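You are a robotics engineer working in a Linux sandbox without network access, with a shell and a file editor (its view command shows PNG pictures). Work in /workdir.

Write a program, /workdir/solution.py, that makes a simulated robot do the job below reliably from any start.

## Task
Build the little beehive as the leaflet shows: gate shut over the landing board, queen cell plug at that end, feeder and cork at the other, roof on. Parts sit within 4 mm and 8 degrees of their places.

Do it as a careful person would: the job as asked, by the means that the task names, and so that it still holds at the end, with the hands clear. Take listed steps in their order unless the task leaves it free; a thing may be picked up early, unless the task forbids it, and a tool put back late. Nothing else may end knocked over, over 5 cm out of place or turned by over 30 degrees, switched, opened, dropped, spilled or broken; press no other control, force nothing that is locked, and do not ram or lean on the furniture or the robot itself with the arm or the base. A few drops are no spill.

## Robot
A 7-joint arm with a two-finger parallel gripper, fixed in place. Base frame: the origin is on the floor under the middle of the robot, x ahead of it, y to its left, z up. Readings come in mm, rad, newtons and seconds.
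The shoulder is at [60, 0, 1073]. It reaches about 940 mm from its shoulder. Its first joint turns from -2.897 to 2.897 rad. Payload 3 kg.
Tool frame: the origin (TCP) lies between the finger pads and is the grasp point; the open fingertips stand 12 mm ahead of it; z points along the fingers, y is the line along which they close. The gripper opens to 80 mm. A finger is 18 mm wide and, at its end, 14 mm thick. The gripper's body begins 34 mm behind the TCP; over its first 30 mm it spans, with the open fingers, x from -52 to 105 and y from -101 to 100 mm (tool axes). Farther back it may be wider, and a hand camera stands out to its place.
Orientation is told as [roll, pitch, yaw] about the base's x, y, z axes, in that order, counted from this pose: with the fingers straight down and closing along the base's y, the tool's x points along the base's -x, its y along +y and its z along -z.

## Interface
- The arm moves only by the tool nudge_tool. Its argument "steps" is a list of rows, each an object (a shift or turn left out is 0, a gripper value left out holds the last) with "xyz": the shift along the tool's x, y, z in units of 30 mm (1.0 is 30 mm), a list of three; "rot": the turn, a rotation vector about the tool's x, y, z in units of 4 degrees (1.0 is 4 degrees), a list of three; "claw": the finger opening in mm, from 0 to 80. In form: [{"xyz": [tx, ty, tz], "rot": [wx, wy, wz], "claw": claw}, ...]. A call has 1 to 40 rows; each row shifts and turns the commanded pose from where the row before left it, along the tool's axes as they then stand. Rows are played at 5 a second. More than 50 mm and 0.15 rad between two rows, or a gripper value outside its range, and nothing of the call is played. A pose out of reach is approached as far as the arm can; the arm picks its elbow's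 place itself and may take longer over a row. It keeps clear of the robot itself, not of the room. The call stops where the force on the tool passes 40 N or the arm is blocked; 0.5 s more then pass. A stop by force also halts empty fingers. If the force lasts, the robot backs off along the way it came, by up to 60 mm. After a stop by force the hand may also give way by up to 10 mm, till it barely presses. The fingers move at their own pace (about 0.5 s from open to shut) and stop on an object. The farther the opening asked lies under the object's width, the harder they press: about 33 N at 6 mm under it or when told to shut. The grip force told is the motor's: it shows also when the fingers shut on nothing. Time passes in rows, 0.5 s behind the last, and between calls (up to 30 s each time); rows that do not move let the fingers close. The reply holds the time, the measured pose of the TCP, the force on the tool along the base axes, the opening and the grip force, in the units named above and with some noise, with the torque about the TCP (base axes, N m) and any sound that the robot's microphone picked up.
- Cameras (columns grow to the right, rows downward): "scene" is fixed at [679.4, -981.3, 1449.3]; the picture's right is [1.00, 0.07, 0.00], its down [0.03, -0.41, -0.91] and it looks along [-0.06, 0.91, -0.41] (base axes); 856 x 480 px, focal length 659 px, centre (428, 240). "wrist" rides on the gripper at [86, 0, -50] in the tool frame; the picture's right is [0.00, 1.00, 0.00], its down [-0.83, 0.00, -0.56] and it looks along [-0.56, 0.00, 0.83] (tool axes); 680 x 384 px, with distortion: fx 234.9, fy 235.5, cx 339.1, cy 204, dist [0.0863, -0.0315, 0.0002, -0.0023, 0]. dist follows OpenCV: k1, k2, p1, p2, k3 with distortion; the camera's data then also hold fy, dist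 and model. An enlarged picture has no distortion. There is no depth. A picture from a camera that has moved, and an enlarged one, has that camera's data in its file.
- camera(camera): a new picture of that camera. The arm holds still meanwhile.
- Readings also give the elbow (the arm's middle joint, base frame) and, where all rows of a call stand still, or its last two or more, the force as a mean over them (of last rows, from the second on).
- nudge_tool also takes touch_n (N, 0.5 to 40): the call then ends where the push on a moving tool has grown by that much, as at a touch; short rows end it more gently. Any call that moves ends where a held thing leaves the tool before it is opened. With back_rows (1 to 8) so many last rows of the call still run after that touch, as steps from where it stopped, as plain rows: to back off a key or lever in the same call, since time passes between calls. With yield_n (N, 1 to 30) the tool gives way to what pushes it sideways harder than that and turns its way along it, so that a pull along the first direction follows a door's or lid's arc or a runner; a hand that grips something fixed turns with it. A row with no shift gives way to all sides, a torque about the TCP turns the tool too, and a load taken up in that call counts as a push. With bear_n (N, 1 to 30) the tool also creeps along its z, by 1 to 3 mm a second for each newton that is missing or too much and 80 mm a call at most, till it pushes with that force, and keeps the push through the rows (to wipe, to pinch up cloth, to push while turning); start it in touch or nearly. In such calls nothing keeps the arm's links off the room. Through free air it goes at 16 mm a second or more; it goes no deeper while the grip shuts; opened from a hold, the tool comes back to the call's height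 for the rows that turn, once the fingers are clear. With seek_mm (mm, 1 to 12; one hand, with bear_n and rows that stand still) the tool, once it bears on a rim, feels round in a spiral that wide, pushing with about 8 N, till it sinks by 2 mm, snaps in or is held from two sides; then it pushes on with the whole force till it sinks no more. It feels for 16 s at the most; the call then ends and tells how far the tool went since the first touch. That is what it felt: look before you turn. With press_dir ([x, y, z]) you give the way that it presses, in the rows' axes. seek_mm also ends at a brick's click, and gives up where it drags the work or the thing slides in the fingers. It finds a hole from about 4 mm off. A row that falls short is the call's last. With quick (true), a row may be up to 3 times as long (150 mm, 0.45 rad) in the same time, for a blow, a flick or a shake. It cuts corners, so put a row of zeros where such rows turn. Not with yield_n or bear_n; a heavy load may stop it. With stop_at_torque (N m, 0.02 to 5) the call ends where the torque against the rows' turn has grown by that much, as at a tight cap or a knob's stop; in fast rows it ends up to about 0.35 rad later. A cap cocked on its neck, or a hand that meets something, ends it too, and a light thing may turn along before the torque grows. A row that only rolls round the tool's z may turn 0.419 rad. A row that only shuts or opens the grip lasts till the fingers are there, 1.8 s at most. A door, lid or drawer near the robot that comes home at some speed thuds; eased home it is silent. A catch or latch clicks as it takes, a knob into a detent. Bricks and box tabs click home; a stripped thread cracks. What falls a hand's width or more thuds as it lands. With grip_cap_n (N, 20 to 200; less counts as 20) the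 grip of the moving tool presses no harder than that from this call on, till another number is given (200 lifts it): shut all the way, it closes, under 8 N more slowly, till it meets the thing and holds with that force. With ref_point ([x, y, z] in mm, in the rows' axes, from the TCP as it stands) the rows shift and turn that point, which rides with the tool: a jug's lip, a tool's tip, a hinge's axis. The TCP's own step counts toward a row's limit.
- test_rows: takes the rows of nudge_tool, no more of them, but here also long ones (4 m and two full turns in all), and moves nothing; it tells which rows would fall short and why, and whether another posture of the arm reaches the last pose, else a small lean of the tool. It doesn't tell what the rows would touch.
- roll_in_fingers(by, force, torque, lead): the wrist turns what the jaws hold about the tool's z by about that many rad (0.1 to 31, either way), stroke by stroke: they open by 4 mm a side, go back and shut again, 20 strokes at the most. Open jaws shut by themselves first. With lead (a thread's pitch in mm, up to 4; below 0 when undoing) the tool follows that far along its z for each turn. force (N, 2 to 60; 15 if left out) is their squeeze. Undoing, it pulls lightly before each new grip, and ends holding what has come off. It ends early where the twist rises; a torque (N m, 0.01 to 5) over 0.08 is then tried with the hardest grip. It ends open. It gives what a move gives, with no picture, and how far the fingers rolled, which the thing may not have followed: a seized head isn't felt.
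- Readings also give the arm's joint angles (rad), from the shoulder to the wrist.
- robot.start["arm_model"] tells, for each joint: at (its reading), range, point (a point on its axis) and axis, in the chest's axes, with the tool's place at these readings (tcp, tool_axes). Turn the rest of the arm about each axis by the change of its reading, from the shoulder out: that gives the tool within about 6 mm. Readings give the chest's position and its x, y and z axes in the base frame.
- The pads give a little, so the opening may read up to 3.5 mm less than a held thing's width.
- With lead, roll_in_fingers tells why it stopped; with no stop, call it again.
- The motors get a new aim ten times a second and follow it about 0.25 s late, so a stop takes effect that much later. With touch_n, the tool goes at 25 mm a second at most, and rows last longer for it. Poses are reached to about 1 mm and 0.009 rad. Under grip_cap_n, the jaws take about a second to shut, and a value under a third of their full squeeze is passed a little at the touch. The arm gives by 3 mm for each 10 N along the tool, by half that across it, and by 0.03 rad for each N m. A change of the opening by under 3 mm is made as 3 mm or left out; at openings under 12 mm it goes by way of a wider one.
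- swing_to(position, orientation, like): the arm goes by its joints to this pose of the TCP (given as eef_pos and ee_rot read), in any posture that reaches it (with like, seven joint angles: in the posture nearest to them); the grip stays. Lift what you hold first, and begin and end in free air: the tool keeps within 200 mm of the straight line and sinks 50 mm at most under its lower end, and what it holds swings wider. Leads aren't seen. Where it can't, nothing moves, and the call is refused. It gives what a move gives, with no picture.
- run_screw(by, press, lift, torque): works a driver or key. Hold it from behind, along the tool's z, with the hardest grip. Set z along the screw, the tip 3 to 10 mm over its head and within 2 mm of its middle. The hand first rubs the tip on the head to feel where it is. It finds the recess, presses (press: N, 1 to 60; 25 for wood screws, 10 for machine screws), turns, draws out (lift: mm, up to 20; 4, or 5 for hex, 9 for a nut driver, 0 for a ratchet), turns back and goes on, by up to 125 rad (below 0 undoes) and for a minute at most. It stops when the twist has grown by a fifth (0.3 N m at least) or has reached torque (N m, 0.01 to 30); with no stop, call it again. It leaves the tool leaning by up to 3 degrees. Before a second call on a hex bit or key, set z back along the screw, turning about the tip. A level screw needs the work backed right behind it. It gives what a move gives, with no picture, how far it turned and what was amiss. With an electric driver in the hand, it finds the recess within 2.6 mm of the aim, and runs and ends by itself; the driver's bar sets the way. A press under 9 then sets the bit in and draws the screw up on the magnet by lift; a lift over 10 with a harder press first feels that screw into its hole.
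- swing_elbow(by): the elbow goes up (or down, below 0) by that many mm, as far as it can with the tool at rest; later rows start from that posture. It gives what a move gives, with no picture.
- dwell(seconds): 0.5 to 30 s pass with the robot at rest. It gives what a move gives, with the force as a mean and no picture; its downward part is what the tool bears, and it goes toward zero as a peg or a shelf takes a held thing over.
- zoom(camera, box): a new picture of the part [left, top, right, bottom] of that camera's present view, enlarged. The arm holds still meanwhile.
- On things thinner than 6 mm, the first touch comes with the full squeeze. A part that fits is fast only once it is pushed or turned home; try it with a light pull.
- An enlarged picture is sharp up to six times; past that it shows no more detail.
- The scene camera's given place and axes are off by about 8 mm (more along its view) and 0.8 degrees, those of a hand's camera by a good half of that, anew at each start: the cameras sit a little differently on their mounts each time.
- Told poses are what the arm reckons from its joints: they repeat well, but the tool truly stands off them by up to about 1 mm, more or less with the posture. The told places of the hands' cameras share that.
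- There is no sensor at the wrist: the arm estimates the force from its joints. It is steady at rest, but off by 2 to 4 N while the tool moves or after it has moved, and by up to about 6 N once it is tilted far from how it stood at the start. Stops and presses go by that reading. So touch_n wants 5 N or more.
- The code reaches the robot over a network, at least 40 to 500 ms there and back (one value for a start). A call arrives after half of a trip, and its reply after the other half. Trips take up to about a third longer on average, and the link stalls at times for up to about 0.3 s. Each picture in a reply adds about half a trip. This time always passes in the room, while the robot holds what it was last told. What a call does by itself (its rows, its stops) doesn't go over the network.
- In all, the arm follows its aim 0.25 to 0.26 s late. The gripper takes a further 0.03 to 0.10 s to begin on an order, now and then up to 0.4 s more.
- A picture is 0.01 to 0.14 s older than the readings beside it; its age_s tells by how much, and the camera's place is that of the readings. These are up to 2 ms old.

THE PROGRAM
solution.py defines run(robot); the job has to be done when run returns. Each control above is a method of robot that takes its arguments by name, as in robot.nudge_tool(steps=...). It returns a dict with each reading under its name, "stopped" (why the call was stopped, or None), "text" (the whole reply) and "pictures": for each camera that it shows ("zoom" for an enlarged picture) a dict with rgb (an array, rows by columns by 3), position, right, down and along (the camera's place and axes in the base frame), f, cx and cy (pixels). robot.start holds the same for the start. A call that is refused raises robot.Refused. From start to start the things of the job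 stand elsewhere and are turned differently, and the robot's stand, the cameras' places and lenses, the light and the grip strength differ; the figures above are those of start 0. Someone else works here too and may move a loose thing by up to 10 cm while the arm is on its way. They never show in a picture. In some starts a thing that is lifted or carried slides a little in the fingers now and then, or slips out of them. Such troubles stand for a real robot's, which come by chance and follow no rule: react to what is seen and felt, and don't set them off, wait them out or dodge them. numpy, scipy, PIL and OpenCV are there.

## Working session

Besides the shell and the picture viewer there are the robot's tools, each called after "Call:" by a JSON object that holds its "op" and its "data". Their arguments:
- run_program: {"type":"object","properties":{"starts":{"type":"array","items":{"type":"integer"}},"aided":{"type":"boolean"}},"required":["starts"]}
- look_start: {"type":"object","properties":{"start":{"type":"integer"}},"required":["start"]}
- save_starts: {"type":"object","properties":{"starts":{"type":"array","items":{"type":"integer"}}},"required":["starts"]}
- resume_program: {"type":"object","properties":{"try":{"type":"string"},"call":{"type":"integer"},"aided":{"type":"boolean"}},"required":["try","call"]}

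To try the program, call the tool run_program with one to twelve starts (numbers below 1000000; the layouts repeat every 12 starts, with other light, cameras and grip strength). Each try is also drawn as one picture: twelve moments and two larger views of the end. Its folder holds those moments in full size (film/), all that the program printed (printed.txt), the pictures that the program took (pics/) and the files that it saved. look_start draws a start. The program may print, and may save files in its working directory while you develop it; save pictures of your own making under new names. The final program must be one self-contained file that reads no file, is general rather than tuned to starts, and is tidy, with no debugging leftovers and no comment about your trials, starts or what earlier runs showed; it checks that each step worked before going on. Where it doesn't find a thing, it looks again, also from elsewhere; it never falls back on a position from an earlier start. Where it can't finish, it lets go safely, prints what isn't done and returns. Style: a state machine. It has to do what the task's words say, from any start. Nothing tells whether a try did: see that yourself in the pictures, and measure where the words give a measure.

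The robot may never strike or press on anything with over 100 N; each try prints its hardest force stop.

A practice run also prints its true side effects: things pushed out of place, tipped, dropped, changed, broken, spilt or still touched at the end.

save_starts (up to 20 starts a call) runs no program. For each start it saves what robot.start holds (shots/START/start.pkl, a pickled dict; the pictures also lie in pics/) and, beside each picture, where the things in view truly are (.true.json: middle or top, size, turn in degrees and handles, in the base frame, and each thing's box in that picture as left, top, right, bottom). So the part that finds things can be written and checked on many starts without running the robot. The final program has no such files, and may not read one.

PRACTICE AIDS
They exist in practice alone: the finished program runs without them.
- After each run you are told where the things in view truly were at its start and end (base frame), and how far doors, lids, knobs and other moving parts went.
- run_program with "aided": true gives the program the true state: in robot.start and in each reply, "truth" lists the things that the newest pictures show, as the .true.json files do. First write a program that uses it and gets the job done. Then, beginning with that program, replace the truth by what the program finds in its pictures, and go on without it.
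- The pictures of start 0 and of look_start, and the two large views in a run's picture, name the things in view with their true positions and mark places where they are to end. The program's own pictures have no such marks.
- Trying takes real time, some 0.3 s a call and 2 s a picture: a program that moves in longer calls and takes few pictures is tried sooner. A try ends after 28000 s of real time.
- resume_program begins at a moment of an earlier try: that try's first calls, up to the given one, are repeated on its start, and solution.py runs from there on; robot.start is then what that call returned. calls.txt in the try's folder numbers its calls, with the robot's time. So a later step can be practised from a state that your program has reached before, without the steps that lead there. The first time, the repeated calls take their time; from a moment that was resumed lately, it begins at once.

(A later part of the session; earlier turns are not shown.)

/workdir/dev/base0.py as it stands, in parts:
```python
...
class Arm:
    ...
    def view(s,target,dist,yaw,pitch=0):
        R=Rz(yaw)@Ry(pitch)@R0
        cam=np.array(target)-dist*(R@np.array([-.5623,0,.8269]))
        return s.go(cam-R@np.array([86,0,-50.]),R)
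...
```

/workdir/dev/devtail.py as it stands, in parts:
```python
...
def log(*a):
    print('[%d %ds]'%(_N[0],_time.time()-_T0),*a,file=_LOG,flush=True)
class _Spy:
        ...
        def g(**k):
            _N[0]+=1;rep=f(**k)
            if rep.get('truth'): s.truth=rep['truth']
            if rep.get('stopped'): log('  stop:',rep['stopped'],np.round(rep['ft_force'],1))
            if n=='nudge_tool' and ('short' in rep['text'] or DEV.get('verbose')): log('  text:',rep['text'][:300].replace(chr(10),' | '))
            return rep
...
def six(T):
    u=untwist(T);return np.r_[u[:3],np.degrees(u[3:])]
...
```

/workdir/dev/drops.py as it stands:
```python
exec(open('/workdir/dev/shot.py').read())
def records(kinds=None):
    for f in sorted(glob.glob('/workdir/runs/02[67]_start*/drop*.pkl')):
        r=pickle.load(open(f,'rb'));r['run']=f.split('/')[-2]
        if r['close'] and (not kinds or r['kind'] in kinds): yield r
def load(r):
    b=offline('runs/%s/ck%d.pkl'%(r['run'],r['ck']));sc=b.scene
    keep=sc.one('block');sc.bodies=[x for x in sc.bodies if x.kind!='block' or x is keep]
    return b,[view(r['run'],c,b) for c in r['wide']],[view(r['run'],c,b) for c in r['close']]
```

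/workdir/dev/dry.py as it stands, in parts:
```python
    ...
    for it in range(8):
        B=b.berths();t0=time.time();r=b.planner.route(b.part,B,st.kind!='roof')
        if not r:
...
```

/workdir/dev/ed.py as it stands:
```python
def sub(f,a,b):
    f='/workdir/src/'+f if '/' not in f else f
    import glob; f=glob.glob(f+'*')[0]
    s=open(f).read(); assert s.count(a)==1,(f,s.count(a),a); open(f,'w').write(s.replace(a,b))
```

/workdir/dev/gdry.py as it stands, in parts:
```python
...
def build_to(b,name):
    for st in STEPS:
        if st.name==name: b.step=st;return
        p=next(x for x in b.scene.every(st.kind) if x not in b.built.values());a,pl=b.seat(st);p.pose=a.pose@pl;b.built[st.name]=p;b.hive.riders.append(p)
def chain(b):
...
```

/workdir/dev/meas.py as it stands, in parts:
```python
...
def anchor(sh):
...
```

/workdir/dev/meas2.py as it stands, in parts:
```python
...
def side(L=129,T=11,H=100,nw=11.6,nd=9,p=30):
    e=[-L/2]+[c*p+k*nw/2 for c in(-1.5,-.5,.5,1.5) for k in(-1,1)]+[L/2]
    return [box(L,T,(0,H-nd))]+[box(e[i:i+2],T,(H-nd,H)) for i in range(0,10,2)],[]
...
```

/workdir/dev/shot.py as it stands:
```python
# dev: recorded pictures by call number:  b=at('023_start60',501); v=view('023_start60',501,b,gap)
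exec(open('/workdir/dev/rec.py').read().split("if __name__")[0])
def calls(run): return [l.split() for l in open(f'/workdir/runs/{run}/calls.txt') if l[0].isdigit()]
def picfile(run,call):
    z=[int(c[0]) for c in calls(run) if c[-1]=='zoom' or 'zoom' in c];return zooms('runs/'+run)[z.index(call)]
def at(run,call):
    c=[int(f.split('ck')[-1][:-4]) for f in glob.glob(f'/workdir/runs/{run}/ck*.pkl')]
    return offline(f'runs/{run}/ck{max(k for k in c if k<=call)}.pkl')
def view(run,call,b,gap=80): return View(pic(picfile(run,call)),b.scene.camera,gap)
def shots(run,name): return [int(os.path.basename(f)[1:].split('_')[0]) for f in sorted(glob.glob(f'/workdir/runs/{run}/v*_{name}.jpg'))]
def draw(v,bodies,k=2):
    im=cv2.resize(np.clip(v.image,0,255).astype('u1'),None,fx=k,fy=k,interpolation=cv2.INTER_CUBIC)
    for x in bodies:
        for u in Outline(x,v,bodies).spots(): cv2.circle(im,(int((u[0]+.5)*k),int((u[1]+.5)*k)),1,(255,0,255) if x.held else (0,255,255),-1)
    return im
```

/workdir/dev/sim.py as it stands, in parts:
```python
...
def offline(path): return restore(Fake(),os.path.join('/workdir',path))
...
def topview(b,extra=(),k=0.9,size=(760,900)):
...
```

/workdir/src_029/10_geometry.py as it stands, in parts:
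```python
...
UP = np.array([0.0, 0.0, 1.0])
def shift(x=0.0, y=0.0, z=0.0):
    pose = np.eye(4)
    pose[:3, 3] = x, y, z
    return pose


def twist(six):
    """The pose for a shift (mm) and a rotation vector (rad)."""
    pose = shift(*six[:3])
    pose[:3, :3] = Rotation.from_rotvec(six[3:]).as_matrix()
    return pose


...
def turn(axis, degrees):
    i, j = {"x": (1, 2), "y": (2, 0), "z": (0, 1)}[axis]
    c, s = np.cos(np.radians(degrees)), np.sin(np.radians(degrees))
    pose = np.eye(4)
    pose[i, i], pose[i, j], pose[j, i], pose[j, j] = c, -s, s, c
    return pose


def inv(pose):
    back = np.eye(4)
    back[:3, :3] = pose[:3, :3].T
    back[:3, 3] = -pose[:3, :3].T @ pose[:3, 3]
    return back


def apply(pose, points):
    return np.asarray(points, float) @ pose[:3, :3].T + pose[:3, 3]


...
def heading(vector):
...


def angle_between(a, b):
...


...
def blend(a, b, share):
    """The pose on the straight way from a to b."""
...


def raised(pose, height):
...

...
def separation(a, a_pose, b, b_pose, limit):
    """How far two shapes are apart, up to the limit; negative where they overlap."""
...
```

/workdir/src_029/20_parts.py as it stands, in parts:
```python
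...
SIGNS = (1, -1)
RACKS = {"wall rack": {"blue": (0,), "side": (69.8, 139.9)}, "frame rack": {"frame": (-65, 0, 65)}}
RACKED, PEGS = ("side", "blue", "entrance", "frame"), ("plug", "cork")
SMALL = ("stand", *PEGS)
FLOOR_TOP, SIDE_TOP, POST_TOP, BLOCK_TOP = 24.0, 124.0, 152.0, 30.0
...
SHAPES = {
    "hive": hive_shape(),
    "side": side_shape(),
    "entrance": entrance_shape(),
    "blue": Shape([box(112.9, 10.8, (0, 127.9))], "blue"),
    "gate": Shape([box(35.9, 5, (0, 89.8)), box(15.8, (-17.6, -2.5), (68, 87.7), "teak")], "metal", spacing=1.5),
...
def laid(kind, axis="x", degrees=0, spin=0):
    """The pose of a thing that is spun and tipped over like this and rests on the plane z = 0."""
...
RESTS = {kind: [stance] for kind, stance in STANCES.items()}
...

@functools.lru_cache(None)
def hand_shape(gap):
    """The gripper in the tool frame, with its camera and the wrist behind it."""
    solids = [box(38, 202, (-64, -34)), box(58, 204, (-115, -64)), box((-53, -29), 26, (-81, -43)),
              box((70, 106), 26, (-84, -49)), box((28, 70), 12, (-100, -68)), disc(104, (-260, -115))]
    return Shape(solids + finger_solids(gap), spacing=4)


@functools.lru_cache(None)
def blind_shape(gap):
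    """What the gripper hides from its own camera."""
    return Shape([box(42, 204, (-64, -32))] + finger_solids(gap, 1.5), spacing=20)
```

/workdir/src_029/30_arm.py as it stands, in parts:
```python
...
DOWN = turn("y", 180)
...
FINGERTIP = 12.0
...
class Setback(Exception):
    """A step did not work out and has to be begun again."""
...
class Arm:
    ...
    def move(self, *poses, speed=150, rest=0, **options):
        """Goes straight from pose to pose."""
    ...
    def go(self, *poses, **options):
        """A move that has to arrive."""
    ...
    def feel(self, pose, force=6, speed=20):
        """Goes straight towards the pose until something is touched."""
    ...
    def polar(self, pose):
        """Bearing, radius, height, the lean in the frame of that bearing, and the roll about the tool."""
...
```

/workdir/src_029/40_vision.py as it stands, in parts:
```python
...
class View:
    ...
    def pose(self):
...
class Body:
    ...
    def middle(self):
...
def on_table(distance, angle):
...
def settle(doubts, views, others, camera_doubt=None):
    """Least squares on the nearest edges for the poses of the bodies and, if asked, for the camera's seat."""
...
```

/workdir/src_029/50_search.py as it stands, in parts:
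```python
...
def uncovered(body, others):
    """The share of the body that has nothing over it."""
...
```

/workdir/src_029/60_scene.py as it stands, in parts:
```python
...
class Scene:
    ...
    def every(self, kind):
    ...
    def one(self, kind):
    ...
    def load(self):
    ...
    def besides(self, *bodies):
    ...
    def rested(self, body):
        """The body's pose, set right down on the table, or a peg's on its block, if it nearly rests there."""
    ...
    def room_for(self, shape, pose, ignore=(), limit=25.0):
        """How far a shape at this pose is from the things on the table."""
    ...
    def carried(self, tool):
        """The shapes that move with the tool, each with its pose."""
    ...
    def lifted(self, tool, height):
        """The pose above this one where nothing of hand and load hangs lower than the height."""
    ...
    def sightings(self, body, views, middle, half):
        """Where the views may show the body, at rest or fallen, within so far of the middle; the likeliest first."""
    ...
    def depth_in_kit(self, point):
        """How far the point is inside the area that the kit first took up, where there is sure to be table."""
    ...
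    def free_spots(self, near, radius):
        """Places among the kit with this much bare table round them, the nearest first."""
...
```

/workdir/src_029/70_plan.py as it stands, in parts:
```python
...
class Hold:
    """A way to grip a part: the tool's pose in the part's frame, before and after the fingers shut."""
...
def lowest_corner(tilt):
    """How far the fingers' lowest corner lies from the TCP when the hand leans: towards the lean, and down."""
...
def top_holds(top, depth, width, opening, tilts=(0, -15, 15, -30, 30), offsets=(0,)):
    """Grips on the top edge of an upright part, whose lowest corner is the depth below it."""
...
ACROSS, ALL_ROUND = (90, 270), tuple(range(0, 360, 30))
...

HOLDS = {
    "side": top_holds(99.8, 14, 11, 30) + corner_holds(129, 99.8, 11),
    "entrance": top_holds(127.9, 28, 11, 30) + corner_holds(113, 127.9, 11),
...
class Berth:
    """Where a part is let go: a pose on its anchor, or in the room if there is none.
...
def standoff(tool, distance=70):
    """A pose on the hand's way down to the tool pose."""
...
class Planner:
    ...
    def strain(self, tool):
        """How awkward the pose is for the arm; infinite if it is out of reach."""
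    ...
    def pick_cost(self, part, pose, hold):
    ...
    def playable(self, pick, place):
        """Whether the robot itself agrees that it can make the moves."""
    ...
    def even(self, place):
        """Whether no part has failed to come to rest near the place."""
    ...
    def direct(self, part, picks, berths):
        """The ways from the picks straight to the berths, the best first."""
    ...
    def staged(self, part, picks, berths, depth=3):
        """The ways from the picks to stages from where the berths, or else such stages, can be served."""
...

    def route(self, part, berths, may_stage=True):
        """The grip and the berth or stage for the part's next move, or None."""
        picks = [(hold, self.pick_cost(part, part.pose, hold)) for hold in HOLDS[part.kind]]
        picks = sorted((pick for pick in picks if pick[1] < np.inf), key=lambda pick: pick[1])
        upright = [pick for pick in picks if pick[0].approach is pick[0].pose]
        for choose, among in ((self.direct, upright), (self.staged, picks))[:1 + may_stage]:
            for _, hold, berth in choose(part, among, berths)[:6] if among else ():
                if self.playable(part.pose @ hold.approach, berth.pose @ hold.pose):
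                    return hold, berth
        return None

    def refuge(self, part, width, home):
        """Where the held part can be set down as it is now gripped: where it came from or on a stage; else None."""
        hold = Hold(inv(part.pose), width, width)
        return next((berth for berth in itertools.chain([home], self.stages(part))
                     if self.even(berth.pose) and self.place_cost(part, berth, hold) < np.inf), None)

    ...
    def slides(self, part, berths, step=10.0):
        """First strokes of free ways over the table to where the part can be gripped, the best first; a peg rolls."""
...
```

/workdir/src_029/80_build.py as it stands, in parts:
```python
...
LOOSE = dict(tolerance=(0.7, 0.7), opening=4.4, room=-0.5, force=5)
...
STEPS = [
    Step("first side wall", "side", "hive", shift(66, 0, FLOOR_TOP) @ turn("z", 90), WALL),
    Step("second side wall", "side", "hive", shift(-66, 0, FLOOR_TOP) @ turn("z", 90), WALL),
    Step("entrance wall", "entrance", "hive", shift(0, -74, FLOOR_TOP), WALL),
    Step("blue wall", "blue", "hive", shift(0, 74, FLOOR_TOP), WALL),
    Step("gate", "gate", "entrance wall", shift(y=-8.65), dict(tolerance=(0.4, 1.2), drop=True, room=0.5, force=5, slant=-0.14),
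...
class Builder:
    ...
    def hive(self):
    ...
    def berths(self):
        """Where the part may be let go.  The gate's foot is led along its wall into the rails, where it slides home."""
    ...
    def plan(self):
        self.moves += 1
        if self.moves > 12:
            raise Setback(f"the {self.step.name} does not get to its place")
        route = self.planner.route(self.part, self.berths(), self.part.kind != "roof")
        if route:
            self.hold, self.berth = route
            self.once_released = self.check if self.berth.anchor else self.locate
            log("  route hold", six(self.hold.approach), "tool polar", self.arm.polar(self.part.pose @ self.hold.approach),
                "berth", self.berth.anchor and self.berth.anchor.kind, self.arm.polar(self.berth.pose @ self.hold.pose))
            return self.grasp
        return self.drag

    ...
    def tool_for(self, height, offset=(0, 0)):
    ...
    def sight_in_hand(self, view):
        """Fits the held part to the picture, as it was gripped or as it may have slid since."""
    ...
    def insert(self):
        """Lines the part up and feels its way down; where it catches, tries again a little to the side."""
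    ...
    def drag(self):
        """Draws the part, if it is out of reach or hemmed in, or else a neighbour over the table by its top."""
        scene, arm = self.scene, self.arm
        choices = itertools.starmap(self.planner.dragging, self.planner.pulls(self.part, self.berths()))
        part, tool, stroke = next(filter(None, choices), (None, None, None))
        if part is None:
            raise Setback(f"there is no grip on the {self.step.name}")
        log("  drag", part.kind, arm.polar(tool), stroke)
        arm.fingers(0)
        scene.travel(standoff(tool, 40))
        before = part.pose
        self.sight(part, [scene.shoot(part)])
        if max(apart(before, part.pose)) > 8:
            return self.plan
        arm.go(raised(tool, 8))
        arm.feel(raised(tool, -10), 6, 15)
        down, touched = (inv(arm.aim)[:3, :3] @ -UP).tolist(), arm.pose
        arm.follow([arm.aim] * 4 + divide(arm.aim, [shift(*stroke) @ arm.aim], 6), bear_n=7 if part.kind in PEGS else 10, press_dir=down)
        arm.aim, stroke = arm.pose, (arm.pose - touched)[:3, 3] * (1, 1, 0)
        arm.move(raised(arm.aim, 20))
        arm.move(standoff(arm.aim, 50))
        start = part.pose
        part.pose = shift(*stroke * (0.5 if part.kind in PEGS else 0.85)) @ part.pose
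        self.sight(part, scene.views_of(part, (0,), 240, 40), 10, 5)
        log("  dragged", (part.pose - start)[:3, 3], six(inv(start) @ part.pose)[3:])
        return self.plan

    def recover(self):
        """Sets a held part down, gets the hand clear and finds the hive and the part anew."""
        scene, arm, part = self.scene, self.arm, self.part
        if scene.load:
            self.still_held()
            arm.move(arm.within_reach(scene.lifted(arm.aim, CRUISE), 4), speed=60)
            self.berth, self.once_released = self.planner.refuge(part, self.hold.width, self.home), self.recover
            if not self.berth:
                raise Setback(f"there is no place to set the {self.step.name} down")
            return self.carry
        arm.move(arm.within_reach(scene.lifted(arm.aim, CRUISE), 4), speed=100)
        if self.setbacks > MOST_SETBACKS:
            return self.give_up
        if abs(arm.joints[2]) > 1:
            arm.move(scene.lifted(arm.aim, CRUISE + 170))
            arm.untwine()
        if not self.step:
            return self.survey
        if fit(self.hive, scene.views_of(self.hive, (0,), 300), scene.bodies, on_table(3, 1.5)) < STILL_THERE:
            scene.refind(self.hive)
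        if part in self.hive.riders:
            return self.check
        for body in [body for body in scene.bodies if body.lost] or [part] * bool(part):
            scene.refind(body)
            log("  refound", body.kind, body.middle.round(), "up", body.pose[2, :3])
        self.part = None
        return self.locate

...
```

```bash
cd /workdir; python3 - <<'E'
import glob,re,collections
for f in sorted(glob.glob('runs/02[03489]_start*/log.txt')):
    L=[re.sub(r' +',' ',l).replace('[ ','[').strip() for l in open(f)];st=''
    for i,l in enumerate(L):
        if 'route hold' in l: r=re.findall(r'\[([^\]]*)\]',l)
        if 'STATE' in l and 'recover' not in l: st=l.split('STATE')[1].strip();i0=i
        if 'held thing left' in l and 'stop:' in l:
            off=[x for x in L[i:i+3] if ' off ' in x]
            o=re.findall(r'\[([^\]]*)\]',off[0]) if off else None
            fnd=next((x[x.index('refound')+8:] for x in L[i:i+14] if 'refound' in x),'')
            print(f[5:16],st,l.split('stopped in ')[1][:6],'pick',[round(float(v)) for v in r[2].split()[:3]],'| goal',o and [round(float(v)) for v in o[1].split()[:3]],'off',o and [round(float(v)) for v in o[2].split()[:3]],'|',fnd[:60])
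E
```

```text
020_start58 grasp blue wall row 3: pick [48, 735, 850] | goal [48, 734, 886] off [-1, 1, 0] | [558.57 539.5 803.67] [0. -0.01 1. ]
020_start59 carry third frame row 8: pick [74, 743, 826] | goal [45, 576, 972] off [-274, -44, -29] | 
023_start60 grasp first side wall row 3: pick [54, 548, 839] | goal [54, 548, 873] off [0, 0, 1] | [381.59 445.31 790.42] [0. -0. 1.]
023_start62 carry second frame row 4: pick [79, 646, 825] | goal [42, 583, 971] off [-371, 109, 11] | [173.06 646.23 784.01] [-0. -0.02 1. ]
023_start62 grasp third frame row 3: pick [76, 701, 825] | goal [76, 701, 859] off [0, 1, 0] | [229.82 681.97 782.57] [-0. -0.01 1. ]
023_start63 carry queen cell plug row 4: pick [18, 500, 755] | goal [13, 680, 780] off [188, -1, -113] | [528.04 158.8 750.65] [0.98 -0.21 0. ]
024_start72 carry gate row 29 pick [17, 650, 761] | goal [35, 679, 1008] off [12, 6, -11] | [687.27 12.27 744.32] [0.71 -0.69 0.16]
024_start74 grasp second side wall row 3: pick [62, 639, 838] | goal [62, 639, 873] off [1, 0, 0] | [363.95 561.76 789.86] [0. -0. 1.]
024_start75 grasp first side wall row 3: pick [48, 544, 839] | goal [48, 544, 873] off [-1, 2, 0] | [419.61 409.55 789.98] [-0. -0. 1.]
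024_start75 carry first cover row 1: pick [3, 758, 757] | goal [3, 759, 928] off [-1, 1, 134] | [817.3 43.78 747.55] [0. -0. 1.]
024_start80 carry first frame row 5: pick [69, 517, 826] | goal [34, 712, 995] off [217, 353, -4] | 
024_start82 grasp first frame row 3: pick [67, 562, 826] | goal [67, 563, 860] off [1, 0, 0] | [286.63 512.41 783.69] [0. 0. 1.]
024_start83 carry first frame row 1: pick [79, 632, 826] | goal [44, 620, 995] off [-352, 139, 125] | [178.66 621.43 783.08] [-0.01 -0.01 1. ]
028_start12 insert cork row 3: pick [-4, 602, 764] | goal [33, 568, 903] off [0, 0, -4] | cork [533. 307. 883.] up [-0. 0.02 -1. ]
028_start15 carry first frame row 1: pick [69, 514, 827] | goal [69, 515, 928] off [-1, -1, 66] | frame [248. 479. 782.] up [0. 0. 1.]
028_start15 grasp third frame row 3: pick [59, 486, 774] | goal [59, 486, 809] off [1, -1, 1] | frame [266. 482. 765.] up [0. 1. -0.]
028_start19 grasp first frame row 3: pick [69, 515, 827] | goal [69, 516, 860] off [-1, 0, -1] | frame [246. 483. 782.] up [-0. 0. 1.]
029_start10 grasp first frame row 3: pick [69, 516, 826] | goal [69, 516, 860] off [0, 1, -1] | frame [245. 485. 782.] up [-0. -0. 1.]
029_start10 carry roof row 4: pick [10, 785, 784] | goal [31, 718, 959] off [64, -284, 40] | roof [830. 130. 765.] up [-0.01 0. 1. ]
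029_start10 carry roof row 4: pick [10, 781, 783] | goal [31, 718, 958] off [68, -283, 36] | roof [829. 135. 765.] up [0. -0. 1.]
029_start96 grasp first side wall row 3: pick [54, 549, 839] | goal [54, 549, 873] off [0, 0, 0] | side [384. 443. 790.] up [0. -0. 1.]
029_start96 carry first side wall row 4: pick [54, 548, 838] | goal [39, 572, 1010] off [19, 140, 40] | side [384. 444. 789.] up [0. 0. 1.]
029_start96 grasp second side wall row 3: pick [53, 618, 839] | goal [53, 618, 874] off [1, 1, 0] | side [428. 498. 790.] up [-0. 0. 1.]
029_start96 grasp gate row 3: pick [19, 494, 780] | goal [19, 494, 815] off [1, 1, 0] | gate [536. 172. 752.] up [-0.85 0.53 0.01]
```

```bash
cd /workdir; cat dev/fdry.py; cat dev/ed.py; python3 - <<'E'
import sys; sys.path.insert(0,'/workdir/dev'); from ed import sub
# A: racked parts stand on the table; shallower side holds
sub('60_','''            if body.kind in ("feeder", "gate", *SMALL, *RACKS):
                body.pose = self.rested(body)
                settle({body: on_table(2, 2)}, views, self.bodies)
''','''            if body.kind in ("feeder", "gate", *SMALL, *RACKS):
                body.pose = self.rested(body)
                settle({body: on_table(2, 2)}, views, self.bodies)
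            if body.kind in RACKED:
                body.pose = raised(body.pose, table - body.pose[2, 3])
''')
sub('70_','''def top_holds(top, depth, width, opening, tilts=(0, -15, 15, -30, 30), offsets=(0,)):''','''def top_holds(top, depth, width, opening, tilts=(0, -15, 15, -30, 30), offsets=(0,), cost=0.0):''')
sub('70_','''cost=abs(tilt) / 8 + abs(offset) / 12)''','''cost=cost + abs(tilt) / 8 + abs(offset) / 12)''')
sub('70_','''"side": top_holds(99.8, 14, 11, 30) + corner''','''"side": top_holds(99.8, 14, 11, 30) + top_holds(99.8, 10, 11, 30, (0,), cost=4) + corner''')
# C: slant
sub('70_','''    Above the last stop it may come in at a slant along its y axis, until its foot leans on the anchor.
''','''    Above the last stop it may come in at a slant along its y axis.
''')
sub('70_','''        return [dataclasses.replace(self, place=self.place @ turn("z", yaw)) for yaw in yaws]''','''        return [dataclasses.replace(self, place=self.place @ turn("z", yaw), slant=self.slant * np.cos(np.radians(yaw)))
                for yaw in yaws]''')
sub('80_','''dict(LOOSE, stops=(95, 8), drop=True), shift(0, -11, 17.5))''','''dict(LOOSE, stops=(95, 8), drop=True, slant=0.08), shift(0, -11, 17.5))''')
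sub('80_','''merit = 0 if last and berth.slant else self.sight_in_hand(view)''','''merit = 0 if last and berth.anchor and part.kind == "gate" else self.sight_in_hand(view)''')
sub('80_','''            self.arm.go(blend(self.arm.aim, self.tool_for(height, offset), share), speed=90, rest=1)
''','''            goal = blend(self.arm.aim, self.tool_for(height, offset), share)
            guard = dict(touch_n=15) if goal[2, 3] < self.arm.aim[2, 3] - 10 else {}
            self.arm.go(goal, speed=25 if guard else 90, rest=1, **guard)
''')
# B: grazing view
sub('80_','''            if berth.anchor and part.kind != "roof":
                start = berth.anchor.pose''','''            if berth.anchor and part.kind != "roof" and view.pose[2, 3] > berth.pose[2, 3] + 15:
                start = berth.anchor.pose''')
sub('70_','''        self.uneven = []
''','''        self.uneven, self.mishaps = [], collections.Counter()
''')
sub('70_','''        cost = self.strain(tool) + hold.cost
        if cost == np.inf or''','''        cost = self.strain(tool) + hold.cost + 2 * self.mishaps[hold]
        if cost == np.inf or''')
sub('10_','''import contextlib''','''import collections
import contextlib''')
sub('80_','''        if not berth.anchor:
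            self.planner.uneven.append(berth.pose)
''','''        if berth.anchor:
            self.planner.mishaps[self.hold] += 1
        else:
            self.planner.uneven.append(berth.pose)
''')
sub('80_','''            arm.move(standoff(tool))
            raise Setback(f"the fingers met something at the {self.step.name}")''','''            arm.move(standoff(tool))
            self.planner.mishaps[hold] += 1
            raise Setback(f"the fingers met something at the {self.step.name}")''')
sub('80_','''            arm.move(standoff(tool))
            raise Setback(f"the fingers missed the {self.step.name}")''','''            arm.move(standoff(tool))
            self.planner.mishaps[hold] += 1
            raise Setback(f"the fingers missed the {self.step.name}")''')
sub('80_','''        self.part, self.setbacks, self.moves = None, 0, 0
''','''        self.part, self.setbacks, self.moves = None, 0, 0
        self.planner.mishaps.clear()
''')
E
```

```text
# plan the recovery of recorded falls:  python3 dev/fdry.py half kinds...
exec(open('/workdir/dev/drops.py').read())
exec(open('/workdir/dev/gdry.py').read().split("if __name__")[0].split("\n",2)[2])
NAME=dict(side='second side wall',blue='blue wall',entrance='entrance wall',frame='second frame',feeder='feeder',gate='gate',cover='second cover',plug='queen cell plug',cork='cork')
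def fallen(r):
    f='/workdir/runs/%s/pose%d.pkl'%(r['run'],r['ck'])
    if not os.path.exists(f): return None
    pose=pickle.load(open(f,'rb'))
    lay=int(r['run'].split('start')[1])%12
    b=offline('dev/L2/ck%d.pkl'%(1000+lay));sc=b.scene
    part=min(sc.every(r['kind']),key=b.effort);sc.bodies.remove(part);sc.bodies.append(part)
    build_to(b,NAME[r['kind']]);part.pose=pose;b.part=part
    return b
if __name__=='__main__':
  for k,r in enumerate(records(sys.argv[2:])):
    if k%2!=int(sys.argv[1]) and sys.argv[1]!='2': continue
    b=fallen(r)
    if not b: continue
    p=b.part;t0=time.time();m=p.middle
    print(r['run'][4:],r['ck'],r['kind'],'r%.0f z%.0f'%(np.hypot(*(m-b.arm.shoulder)[:2]),m[2]-b.scene.table),'up',p.pose[2,:3].round(2),'room %.0f'%b.scene.room_for(p.shape,p.pose,[p]),end=' ')
    print(*chain(b),'%.0fs'%(time.time()-t0),flush=True)
def sub(f,a,b):
    f='/workdir/src/'+f if '/' not in f else f
    import glob; f=glob.glob(f+'*')[0]
    s=open(f).read(); assert s.count(a)==1,(f,s.count(a),a); open(f,'w').write(s.replace(a,b))
```

```bash
cd /workdir; cat dev/gdry.py; python3 - <<'E'
import sys; sys.path.insert(0,'/workdir/dev'); from ed import sub
sub('70_','''HOLDS = {
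''','''@functools.lru_cache(None)
def odd_holds(kind):
    """Grips with the fingertips on any two opposite faces of a part, from any side."""
    shape, holds = SHAPES[kind], []
    order = np.random.default_rng(0).permutation(len(shape.skin))
    for normal in np.unique(shape.normals.round(2), axis=0):
        alike, opposite = (shape.normals @ normal * side > 0.98 for side in SIGNS)
        if normal @ (3, 2, 5) < 0 or not opposite.any():
            continue
        facing = twist([0, 0, 0, *Rotation.align_vectors([normal], [(0, 1, 0)])[0].as_rotvec()])
        for point, spin in itertools.product(shape.skin[order[alike[order]][:40]], range(0, 360, 15)):
            tool = shift(*point) @ facing @ turn("y", spin) @ shift(z=-8)
            x, y, z = apply(inv(tool), shape.cloud).T
            between = (abs(x) < 9) & (z > -6) & (z < FINGERTIP)
            width = np.ptp(y[between])
            backed = between[-len(shape.skin):] & opposite & (y[-len(shape.skin):] < 1 - width)
            if y[between].max() < 1 and 4 < width < 60 and backed.any():
                slack = np.hypot(*apply(inv(tool), shape.middle)[[0, 2]]) / 15
                holds.append(Hold(tool @ shift(y=y[between].max() - width / 2), width, width + 10, slack))
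    return holds


HOLDS = {
''')
sub('70_','''    def route(self, part, berths, may_stage=True):
        """The grip and the berth or stage for the part's next move, or None."""
        picks = [(hold, self.pick_cost(part, part.pose, hold)) for hold in HOLDS[part.kind]]
        picks = sorted((pick for pick in picks if pick[1] < np.inf), key=lambda pick: pick[1])
        upright = [pick for pick in picks if pick[0].approach is pick[0].pose]
        for choose, among in ((self.direct, upright), (self.staged, picks))[:1 + may_stage]:
            for _, hold, berth in choose(part, among, berths)[:6] if among else ():
                if self.playable(part.pose @ hold.approach, berth.pose @ hold.pose):
                    return hold, berth
        return None
''','''    def dumped(self, part, picks):
        """The ways from the picks to bare table, where the part is laid down tilted as it is now."""
        tilted = raised(part.pose, self.scene.table - apply(part.pose, part.shape.points)[:, 2].min())
        tilted = shift(*-part.middle[:2], -self.scene.table) @ tilted
        spots = [spot for room in (1.5, 1, 0.6) for spot in self.scene.free_spots(self.scene.middle, room * part.shape.radius + 25)
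                 if 520 < np.hypot(*(spot - self.arm.shoulder)[:2]) < 740 and np.linalg.norm((spot - part.middle)[:2]) > 50]
        places = [shift(*spot) @ turn("z", yaw) @ tilted for spot in spots[:4] for yaw in ALL_ROUND]
        return self.direct(part, picks[:12], [Berth(None, place, (25,), (3, 3), force=5, seated=9) for place in places if self.even(place)])

    def picks(self, part, holds):
        """The holds by which the part can be taken as it lies, each with its cost, the best first."""
        picks = [(hold, self.pick_cost(part, part.pose, hold)) for hold in holds]
        return sorted((pick for pick in picks if pick[1] < np.inf), key=lambda pick: pick[1])

    def first_playable(self, part, ways):
        return next(((hold, berth) for _, hold, berth in ways[:6]
                     if self.playable(part.pose @ hold.approach, berth.pose @ hold.pose)), None)

    def route(self, part, berths):
        """The grip and the berth or stage for the part's next move, or None."""
        picks = self.picks(part, HOLDS[part.kind])
        way = self.first_playable(part, self.direct(part, [pick for pick in picks if pick[0].approach is pick[0].pose], berths))
        if way or not picks or part.kind == "roof":
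            return way
        return self.first_playable(part, self.staged(part, picks, berths))

    def rescue(self, part, berths):
        """Any grip at all that lifts an awkwardly lying part out, and a place in the open for it; or None."""
        picks = self.picks(part, [*HOLDS[part.kind], *odd_holds(part.kind)])
        way = self.first_playable(part, self.staged(part, picks, berths, 2)) if picks else None
        if way or not picks or part.kind in WALLS:
            return way
        return self.first_playable(part, self.dumped(part, picks))
''')
sub('20_','''RACKED, PEGS = ("side", "blue", "entrance", "frame"), ("plug", "cork")
SMALL = ("stand", *PEGS)''','''WALLS, PEGS = ("side", "blue", "entrance"), ("plug", "cork")
RACKED, SMALL = (*WALLS, "frame"), ("stand", *PEGS)''')
sub('80_','''self.planner.route(self.part, self.berths(), self.part.kind != "roof")''','''self.planner.route(self.part, self.berths())''')
E
sed -i "s/b.planner.route(b.part,B,st.kind!='roof')/b.planner.route(b.part,B)/" dev/dry.py; grep -n "route(" dev/*.py | cut -c1-150
```

```text
# plan the gate in each layout (optionally with random poses):  python3 dev/gdry.py N seeds
exec(open('/workdir/dev/sim.py').read())
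def build_to(b,name):
    for st in STEPS:
        if st.name==name: b.step=st;return
        p=next(x for x in b.scene.every(st.kind) if x not in b.built.values());a,pl=b.seat(st);p.pose=a.pose@pl;b.built[st.name]=p;b.hive.riders.append(p)
def chain(b):
    out=[]
    for it in range(5):
        B=b.berths();r=b.planner.route(b.part,B)
        if not r:
            d=next(filter(None,itertools.starmap(b.planner.dragging,b.planner.pulls(b.part,B))),None)
            if not d: return out+['FAIL']
            out.append('drag %s%s'%(d[0].kind,d[2][:2].round()));d[0].pose=shift(*d[2]*(.5 if d[0].kind in PEGS else .85))@d[0].pose;continue
        h,be=r;t=be.pose@h.pose
        out.append('%s h%d(%.0f/%.0f)%s'%('place' if be.anchor else 'stage',HOLDS[b.part.kind].index(h),b.planner.pick_cost(b.part,b.part.pose,h),b.planner.place_cost(b.part,be,h),''))
        b.part.pose=be.pose
        if be.anchor: return out
    return out+['LOOP']
if __name__=='__main__':
  kind={'gate':'gate','plug':'queen cell plug'}[sys.argv[1]];n=int(sys.argv[2])
  for k in map(int,sys.argv[3:]):
    rnd=np.random.default_rng(k)
    for j in range(n):
        b=offline('dev/L/ck%d.pkl'%(1000+k));sc=b.scene
        if not sc.one('stand'): sc.bodies.append(Body('stand',shift(558,148,740)@turn('z',-48)))
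        b.part=sc.one(sys.argv[1]);home=sc.one('stand') if kind=='gate' else sc.one('block')
        while j:
            if j==1 and kind=='gate': b.part.pose=home.pose@turn('z',180*(k%2));break
            b.part.pose=shift(*home.middle[:2]+rnd.uniform(-110,110,2),740)@turn('z',rnd.uniform(0,360))@shift(*-apply(STANCES[b.part.kind],b.part.shape.middle)[:2])@STANCES[b.part.kind]
            if sc.room_for(b.part.shape,b.part.pose,[b.part])>0 and sc.depth_in_kit(b.part.middle)>-45: break
        build_to(b,kind);t0=time.time();print(k,j,*chain(b),'%.0fs'%(time.time()-t0),end=' | ',flush=True)
    print()
dev/dry.py:9:        B=b.berths();t0=time.time();r=b.planner.route(b.part,B)
dev/gdry.py:10:        B=b.berths();r=b.planner.route(b.part,B)
```

```bash
cd /workdir; python3 - <<'E'
import sys; sys.path.insert(0,'/workdir/dev'); from ed import sub
sub('80_','''        if part is None:
            raise Setback(f"there is no grip on the {self.step.name}")
        log("  drag"''','''        if part is None:
            return self.rescue
        log("  drag"''')
sub('80_','''    def recover(self):''','''    def rescue(self):
        """Lifts a part that offers none of the usual grips out into the open, and looks for it there."""
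        route = self.planner.rescue(self.part, self.berths())
        if not route:
            raise Setback(f"there is no grip on the {self.step.name}")
        (self.hold, self.berth), self.once_released = route, self.recover
        log("  route hold", six(self.hold.approach), "RESCUE", self.arm.polar(self.part.pose @ self.hold.approach),
            "berth", self.berth.anchor, self.arm.polar(self.berth.pose @ self.hold.pose), "width", self.hold.width)
        return self.grasp

    def recover(self):''')
sub('/workdir/dev/gdry.py','''            if not d: return out+['FAIL']
''','''            if not d:
                r=b.planner.rescue(b.part,B)
                if not r: return out+['FAIL']
                h,be=r;out.append('RESCUE w%.0f lean%.0f %s'%(h.width,angle_between((b.part.pose@h.pose)[:3,2],-UP),'dump' if be.seated==9 and be.tolerance==(3,3) else 'stage'))
                b.part.pose=be.pose
                if out[-1].endswith('dump'): return out
                continue
''')
sub('/workdir/dev/gdry.py','for it in range(5):','for it in range(7):')
E
cat > /tmp/a.py <<'E'
exec(open('/workdir/dev/shot.py').read())
exec(open('/workdir/dev/gdry.py').read().split("if __name__")[0].split("\n",2)[2])
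for k in HOLDS:
    t0=time.time();h=odd_holds(k);print(k,len(h),sorted({round(x.width) for x in h}),'%.1fs'%(time.time()-t0))
run='029_start96';b=at(run,319);sc=b.scene;g=sc.one('gate');b.step=STEPS[4];b.part=g
z=[int(c[0]) for c in calls(run) if 'zoom' in c and int(c[0])<=314][-4:];vs=[view(run,c,b) for c in z]
m,f=sc.sightings(g,vs,np.array([536,173,750.]),55)[0];g.pose=f.pose;print(m,g.pose[2].round(2));pickle.dump(g.pose,open('/workdir/dev/g96.pkl','wb'))
t0=time.time();print(chain(b),time.time()-t0)
E
OMP_NUM_THREADS=1 python3 /tmp/a.py
```

```text
side 960 [11] 0.1s
entrance 844 [11, 20, 52, 56] 0.2s
blue 960 [11] 0.1s
gate 1564 [5, 16, 20, 36] 0.1s
frame 280 [8, 14] 0.1s
feeder 349 [8, 19] 0.1s
cover 1433 [8, 16, 57] 0.1s
plug 780 [8, 11, 14, 20, 21, 42] 0.1s
cork 634 [14, 20, 21, 22] 0.0s
roof 893 [7, 16, 28, 31] 0.2s
1.0159298312502099 [ -0.54   0.83   0.12 750.88]
['FAIL'] 4.927967309951782
```

```bash
cd /workdir; cat > /tmp/a.py <<'E'
exec(open('/workdir/dev/shot.py').read())
run='029_start96';b=at(run,319);sc=b.scene;g=sc.one('gate');b.step=STEPS[4];b.part=g;g.pose=pickle.load(open('/workdir/dev/g96.pkl','rb'));P=b.planner
import collections
C=collections.Counter();best=[]
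for h in odd_holds('gate'):
    tool=g.pose@h.pose;hand=hand_shape(round(h.opening));w=round(h.width)
    if P.strain(tool)==np.inf: C[w,'strain']+=1;continue
    if apply(tool,hand.points)[:,2].min()<sc.table+.8: C[w,'table']+=1;continue
    rooms={x.kind:separation(hand,tool,x.shape,x.pose,5) for x in sc.bodies}
    k=min(rooms,key=rooms.get);C[w,k if rooms[k]<2 else 'ok']+=1;best.append((round(rooms[k],1),k,w,angle_between(tool[:3,2],-UP).round(),P.pick_cost(g,g.pose,h)))
print(C);print(sorted(best)[::-1][:10]);print(b.arm.polar(g.pose),g.middle,heading(g.pose[:3,2])-heading(g.middle-b.arm.shoulder),heading(g.pose[:3,1])-heading(g.middle-b.arm.shoulder))
print({x.kind:round(separation(g.shape,g.pose,x.shape,x.pose,25),1) for x in sc.bodies if x is not g})
print([s.round() for s in P.slides(g,b.berths())])
cv2.imwrite('/tmp/m.png',topview(b,k=1.6,size=(700,900)))
E
OMP_NUM_THREADS=1 python3 /tmp/a.py
```

```text
Counter({(5, 'strain'): 501, (36, 'strain'): 400, (20, 'strain'): 304, (5, 'table'): 130, (36, 'table'): 80, (16, 'strain'): 77, (20, 'table'): 72})
[]
[ 19.21 461.66 750.88   0.42  -1.63 -42.46] [536.12 173.56 749.79] 13.740834273439305 113.86943526248258
{'hive': np.float64(-2.4), 'easel': 25, 'roof': 25, 'side': np.float64(8.2), 'blue': np.float64(13.9), 'entrance': 25, 'frame': 25, 'feeder': 25, 'wall rack': 25, 'frame rack': 25, 'cover': 25, 'block': 25, 'plug': 25, 'cork': 25, 'stand': np.float64(-0.7)}
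[]
```

View /tmp/m.png

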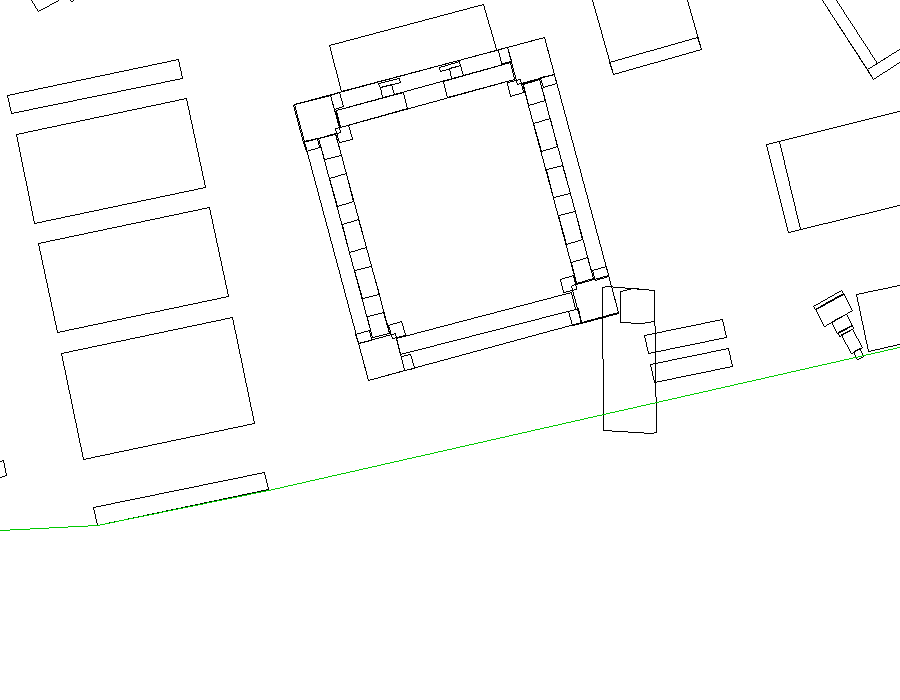

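```bash
cd /workdir; python3 - <<'E'
import sys,re; sys.path.insert(0,'/workdir/dev'); from ed import sub
s=open('src/70_plan.py').read()
a=s.index('@functools.lru_cache(None)\ndef odd_holds');z=s.index('HOLDS = {\n')
s=s[:a]+'''def odd_holds(part, table):
    """Yields grips that close level on any spot of a part, however it lies, where friction will hold it."""
    shape, random = part.shape, np.random.default_rng(0)
    points = apply(part.pose, np.vstack([shape.skin, shape.points, shape.points]))
    normals = np.vstack([shape.normals, shape.first, shape.second]) @ part.pose[:3, :3].T
    for yaw, lean in itertools.product(np.arange(0, 360, 7.5), (0, -15, 15, -30, 30, -45, 45)):
        for x, y, z in apply(part.pose, random.permutation(shape.points)[:30]):
            tool = shift(x, y, max(z + 7, table + lowest_corner(lean)[1] + 1.5)) @ turn("z", yaw) @ turn("y", lean) @ DOWN
            local = apply(inv(tool), points)
            between = (abs(local[:, 0]) < 9) & (local[:, 2] > -6) & (local[:, 2] < FINGERTIP - 2) & (abs(local[:, 1]) < 62)
            if not between.any():
                continue
            local, facing = local[between], normals[between] @ tool[:3, 1]
            low, high = local[:, 1].min(), local[:, 1].max()
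            left, right = local[(local[:, 1] < low + 1) & (facing < -0.8)], local[(local[:, 1] > high - 1) & (facing > 0.8)]
            if 4 < high - low < 62 and min(len(left), len(right)) > 1:
                skew = np.linalg.norm((left[:, None] - right)[..., ::2], axis=2).min() / (high - low)
                lever = np.linalg.norm((part.middle - tool[:3, 3])[:2])
                if skew < 0.7:
                    yield Hold(inv(part.pose) @ tool @ shift(y=(low + high) / 2), high - low, high - low + 12, 6 * skew + lever / 15)


'''+s[z:]
a=s.index('    def dumped(');z=s.index('    def picks(')
s=s[:a]+s[z:]
a=s.index('    def rescue(');z=s.index('    def refuge(')
s=s[:a]+'''    def rescue(self, part):
        """Any grip that lifts an awkwardly lying part out, and bare table to drop it on, tilted as it is; or None."""
        scene = self.scene
        picks = self.picks(part, odd_holds(part, scene.table))
        tilted = shift(*-part.middle[:2], -apply(part.pose, part.shape.points)[:, 2].min()) @ part.pose
        spots = [spot for share in (1.3, 0.9, 0.5) for spot in scene.free_spots(scene.middle, share * part.shape.radius + 25)
                 if 520 < np.hypot(*(spot - self.arm.shoulder)[:2]) < 740 and np.linalg.norm((spot - part.middle)[:2]) > 50]
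        places = [shift(*spot) @ turn("z", yaw) @ tilted for spot in spots[:4] for yaw in ALL_ROUND]
        berths = [Berth(None, place, (30,), (3, 3), force=5, seated=20) for place in places if self.even(place)]
        return self.first_playable(part, self.direct(part, picks[:12], berths))

'''+s[z:]
open('src/70_plan.py','w').write(s)
sub('80_','self.planner.rescue(self.part, self.berths())','self.planner.rescue(self.part) if self.part.kind not in WALLS else None')
sub('/workdir/dev/gdry.py','b.planner.rescue(b.part,B)','b.planner.rescue(b.part) if b.part.kind not in WALLS else None')
sub('/workdir/dev/gdry.py',"'dump' if be.seated==9 and be.tolerance==(3,3) else 'stage'","'c%.1f dump'%h.cost")
E
cat > /tmp/a.py <<'E'
exec(open('/workdir/dev/shot.py').read())
exec(open('/workdir/dev/gdry.py').read().split("if __name__")[0].split("\n",2)[2])
run='029_start96';b=at(run,319);sc=b.scene;g=sc.one('gate');b.step=STEPS[4];b.part=g;g.pose=pickle.load(open('/workdir/dev/g96.pkl','rb'));P=b.planner
t0=time.time();H=list(odd_holds(g,sc.table));print(len(H),time.time()-t0)
import collections
C=collections.Counter();best=[]
for h in H:
    tool=g.pose@h.pose;hand=hand_shape(round(h.opening));w=round(h.width/5)*5
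    if P.strain(tool)==np.inf: C[w,'strain']+=1;continue
    if apply(tool,hand.points)[:,2].min()<sc.table+.8: C[w,'table']+=1;continue
    rooms={x.kind:separation(hand,tool,x.shape,x.pose,5) for x in sc.bodies}
    k=min(rooms,key=rooms.get);C[w,k if rooms[k]<2 else 'ok']+=1;best.append((round(float(rooms[k]),1),k,w,float(angle_between(tool[:3,2],-UP).round()),float(P.pick_cost(g,g.pose,h))))
print(C);print(sorted(best)[::-1][:10])
t0=time.time();print(chain(b),time.time()-t0)
E
OMP_NUM_THREADS=1 python3 /tmp/a.py
```

```text
933 0.7525942325592041
Counter({(35, 'strain'): 272, (35, 'hive'): 183, (35, 'side'): 181, (35, 'blue'): 74, (35, 'table'): 55, (35, 'ok'): 19, (40, 'hive'): 15, (40, 'side'): 15, (30, 'strain'): 15, (40, 'blue'): 14, (30, 'hive'): 14, (20, 'strain'): 10, (40, 'table'): 10, (35, 'stand'): 9, (25, 'strain'): 7, (25, 'hive'): 7, (30, 'blue'): 6, (20, 'blue'): 6, (30, 'side'): 5, (40, 'strain'): 4, (25, 'blue'): 3, (25, 'side'): 2, (20, 'hive'): 2, (20, 'table'): 1, (25, 'table'): 1, (30, 'stand'): 1, (40, 'ok'): 1, (30, 'table'): 1})
[(5.0, 'hive', 35, 0.0, 7.154151090554257), (5.0, 'hive', 35, 0.0, 7.126510505093456), (5.0, 'hive', 35, 0.0, 7.055686884047546), (5.0, 'hive', 35, 0.0, 7.036259512990386), (4.9, 'gate', 35, 0.0, 8.276846339151742), (4.9, 'gate', 35, 0.0, 8.276540788190172), (4.9, 'gate', 35, 0.0, 7.205943803316243), (4.8, 'gate', 35, 0.0, 7.142055191005811), (4.7, 'gate', 35, 0.0, 8.194642868307735), (4.6, 'gate', 35, 0.0, 6.791765744283002)]
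['RESCUE w34 lean0 c5.2 dump'] 10.282548666000366
```

```bash
cd /workdir; python3 - <<'E'
import sys,re; sys.path.insert(0,'/workdir/dev'); from ed import sub
sub('70_','''    def refuge(''','''    def way_out(self, tool):
        """The level shift, mostly none, that takes the gripped part out from under things before it is lifted."""
        def room(offset):
            steps = [offset / 2 + 2 * UP] + [offset + height * UP for height in (2, 8, 16, 25, 35)]
            return min(self.scene.room_for(shape, pose, limit=0) for step in steps for shape, pose in self.scene.carried(shift(*step) @ tool))

        offsets = [np.zeros(3)] + [length * turn("z", yaw)[:3, 0] for length in (15, 30) for yaw in range(0, 360, 30)]
        return offsets[0] if room(offsets[0]) > -2.5 else max(offsets, key=lambda offset: room(offset) - np.linalg.norm(offset) / 15)

    def refuge(''')
sub('80_','''        arm.go(raised(tool, 35), speed=60)
        return self.carry''','''        aside = self.planner.way_out(tool)
        if aside.any():
            log("  way out", aside)
            arm.feel(shift(*aside + 2 * UP) @ tool, 8)
        arm.go(raised(arm.aim, 35), speed=60)
        return self.carry''')
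E
cat > dev/rdry.py <<'E'
# plan the recovery of parts resting right beside things:  python3 dev/rdry.py seed n kinds...
exec(open('/workdir/dev/gdry.py').read().split("if __name__")[0])
NAME=dict(frame='second frame',feeder='feeder',gate='gate',cover='second cover',plug='queen cell plug',cork='cork')
def case(kind,seed):
    rnd=np.random.default_rng(seed);lay=rnd.integers(12)
    b=offline('dev/L2/ck%d.pkl'%(1000+lay));sc=b.scene
    part=min(sc.every(kind),key=b.effort);sc.bodies.remove(part);sc.bodies.append(part);a=part.middle
    build_to(b,NAME[kind]);b.part=part
    rests=RESTS[kind] if kind not in('frame','feeder') else [laid(kind,'x',90),laid(kind,'x',-90)]
    way=rnd.integers(len(rests));r=rests[way]
    if kind=='gate' and way==3: way=0;r=rests[0]
    while 1:
        at=a+(b.hive.middle-a)*rnd.uniform(0,.8)+np.r_[rnd.normal(0,45,2),0]
        part.pose=shift(*at[:2],sc.table)@turn('z',rnd.uniform(0,360))@shift(*-apply(r,part.shape.middle)[:2])@r
        room=sc.room_for(part.shape,part.pose,[part])
        if 0<room<(8 if seed%2 else 99) and sc.depth_in_kit(part.middle)>-45 and uncovered(part,sc.besides(part))>.5: break
    near=min(sc.besides(part),key=lambda x:separation(part.shape,part.pose,x.shape,x.pose,99)).kind
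    return b,'%s s%d L%d way%d r%.0f %s %.0f'%(kind,seed,lay,way,np.hypot(*(part.middle-b.arm.shoulder)[:2]),near,room)
if __name__=='__main__':
  for kind in sys.argv[3:]:
    for seed in range(int(sys.argv[1]),int(sys.argv[1])+int(sys.argv[2])):
        b,txt=case(kind,seed);t0=time.time();print(txt,*chain(b),'%.0fs'%(time.time()-t0),flush=True)
E
export OMP_NUM_THREADS=1; (timeout 570 python3 dev/rdry.py 0 24 gate feeder > /tmp/r1.txt 2>&1 &); timeout 570 python3 dev/rdry.py 0 24 plug cork > /tmp/r2.txt 2>&1; sleep 5; cat /tmp/r1.txt /tmp/r2.txt | grep -c .; grep -hE "FAIL|LOOP|RESC|rror" /tmp/r1.txt /tmp/r2.txt | cut -c1-170
```

```text
39
gate s1 L5 way0 r515 hive 0 drag cover[59. 22.] drag cover[ 44. -37.] RESCUE w45 lean30 c3.1 dump 109s
gate s4 L8 way5 r547 hive 25 drag gate[-22.  23.] drag gate[-22.  23.] drag gate[-22.  23.] drag gate[-22.  23.] drag gate[-22.  23.] drag gate[-22.  23.] drag gate[-22. 
gate s5 L8 way4 r571 hive 5 drag gate[ 10. -30.] drag gate[ 10. -30.] drag gate[ 10. -30.] drag gate[ 10. -30.] drag gate[ 10. -30.] drag gate[ 10. -30.] drag gate[ 10. -
gate s6 L5 way0 r540 hive 0 drag cover[59. 22.] drag cover[ 44. -37.] FAIL 164s
gate s9 L5 way5 r555 hive 7 FAIL 12s
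gate s10 L9 way5 r496 hive 3 drag gate[-20. -25.] drag gate[-20. -25.] drag gate[-20. -25.] drag gate[-20. -25.] drag gate[-20. -25.] drag gate[-20. -25.] drag gate[-20. 
gate s11 L1 way0 r574 hive 1 drag cover[  8. -43.] RESCUE w44 lean0 c2.3 dump 124s
gate s13 L10 way5 r523 hive 1 drag gate[ -2. -32.] drag gate[ 2. 32.] drag gate[ -2. -32.] drag gate[ 2. 32.] drag gate[ -2. -32.] drag gate[ 2. 32.] drag gate[ -2. -32.]
gate s14 L1 way4 r399 stand 19 drag gate[-20. -25.] drag gate[-20. -25.] drag gate[-20. -25.] drag gate[-20. -25.] drag gate[20. 25.] drag gate[-20. -25.] drag gate[20. 2
gate s15 L11 way4 r632 hive 6 drag gate[31. -9.] drag gate[-31.   9.] drag gate[31. -9.] drag gate[-31.   9.] drag gate[31. -9.] drag gate[-31.   9.] drag gate[31. -9.] L
gate s17 L8 way5 r607 hive 5 drag gate[-28.  15.] drag gate[-28.  15.] drag gate[-28.  15.] drag gate[-28.  15.] drag gate[-28.  15.] drag gate[-28.  15.] drag gate[-28. 
plug s0 L10 way1 r557 stand 11 drag plug[ -9. -21.] RESCUE w44 lean0 c0.2 dump 22s
plug s1 L5 way1 r494 stand 1 RESCUE w16 lean15 c1.2 dump 23s
plug s2 L10 way0 r645 hive 19 RESCUE w43 lean15 c0.4 dump 41s
plug s3 L9 way0 r522 stand 1 RESCUE w21 lean30 c0.3 dump 26s
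plug s4 L8 way2 r573 side 25 RESCUE w5 lean0 c0.2 dump 41s
plug s5 L8 way2 r649 hive 6 FAIL 44s
plug s7 L11 way1 r546 hive 3 RESCUE w15 lean30 c1.6 dump 33s
plug s8 L8 way0 r616 hive 0 drag plug[ 22. -23.] drag plug[ 22. -23.] drag plug[ 22. -23.] drag plug[ 22. -23.] drag plug[ 22. -23.] drag plug[ 22. -23.] drag plug[ 22. -
plug s9 L5 way2 r452 stand 7 RESCUE w5 lean0 c0.3 dump 38s
plug s10 L9 way2 r494 stand 2 RESCUE w5 lean0 c0.3 dump 31s
plug s13 L10 way2 r697 hive 8 RESCUE w20 lean30 c0.8 dump 55s
plug s14 L1 way2 r432 stand 14 RESCUE w6 lean15 c0.3 dump 27s
plug s15 L11 way2 r483 hive 4 FAIL 45s
plug s17 L8 way2 r534 stand 6 RESCUE w5 lean0 c0.3 dump 36s
```

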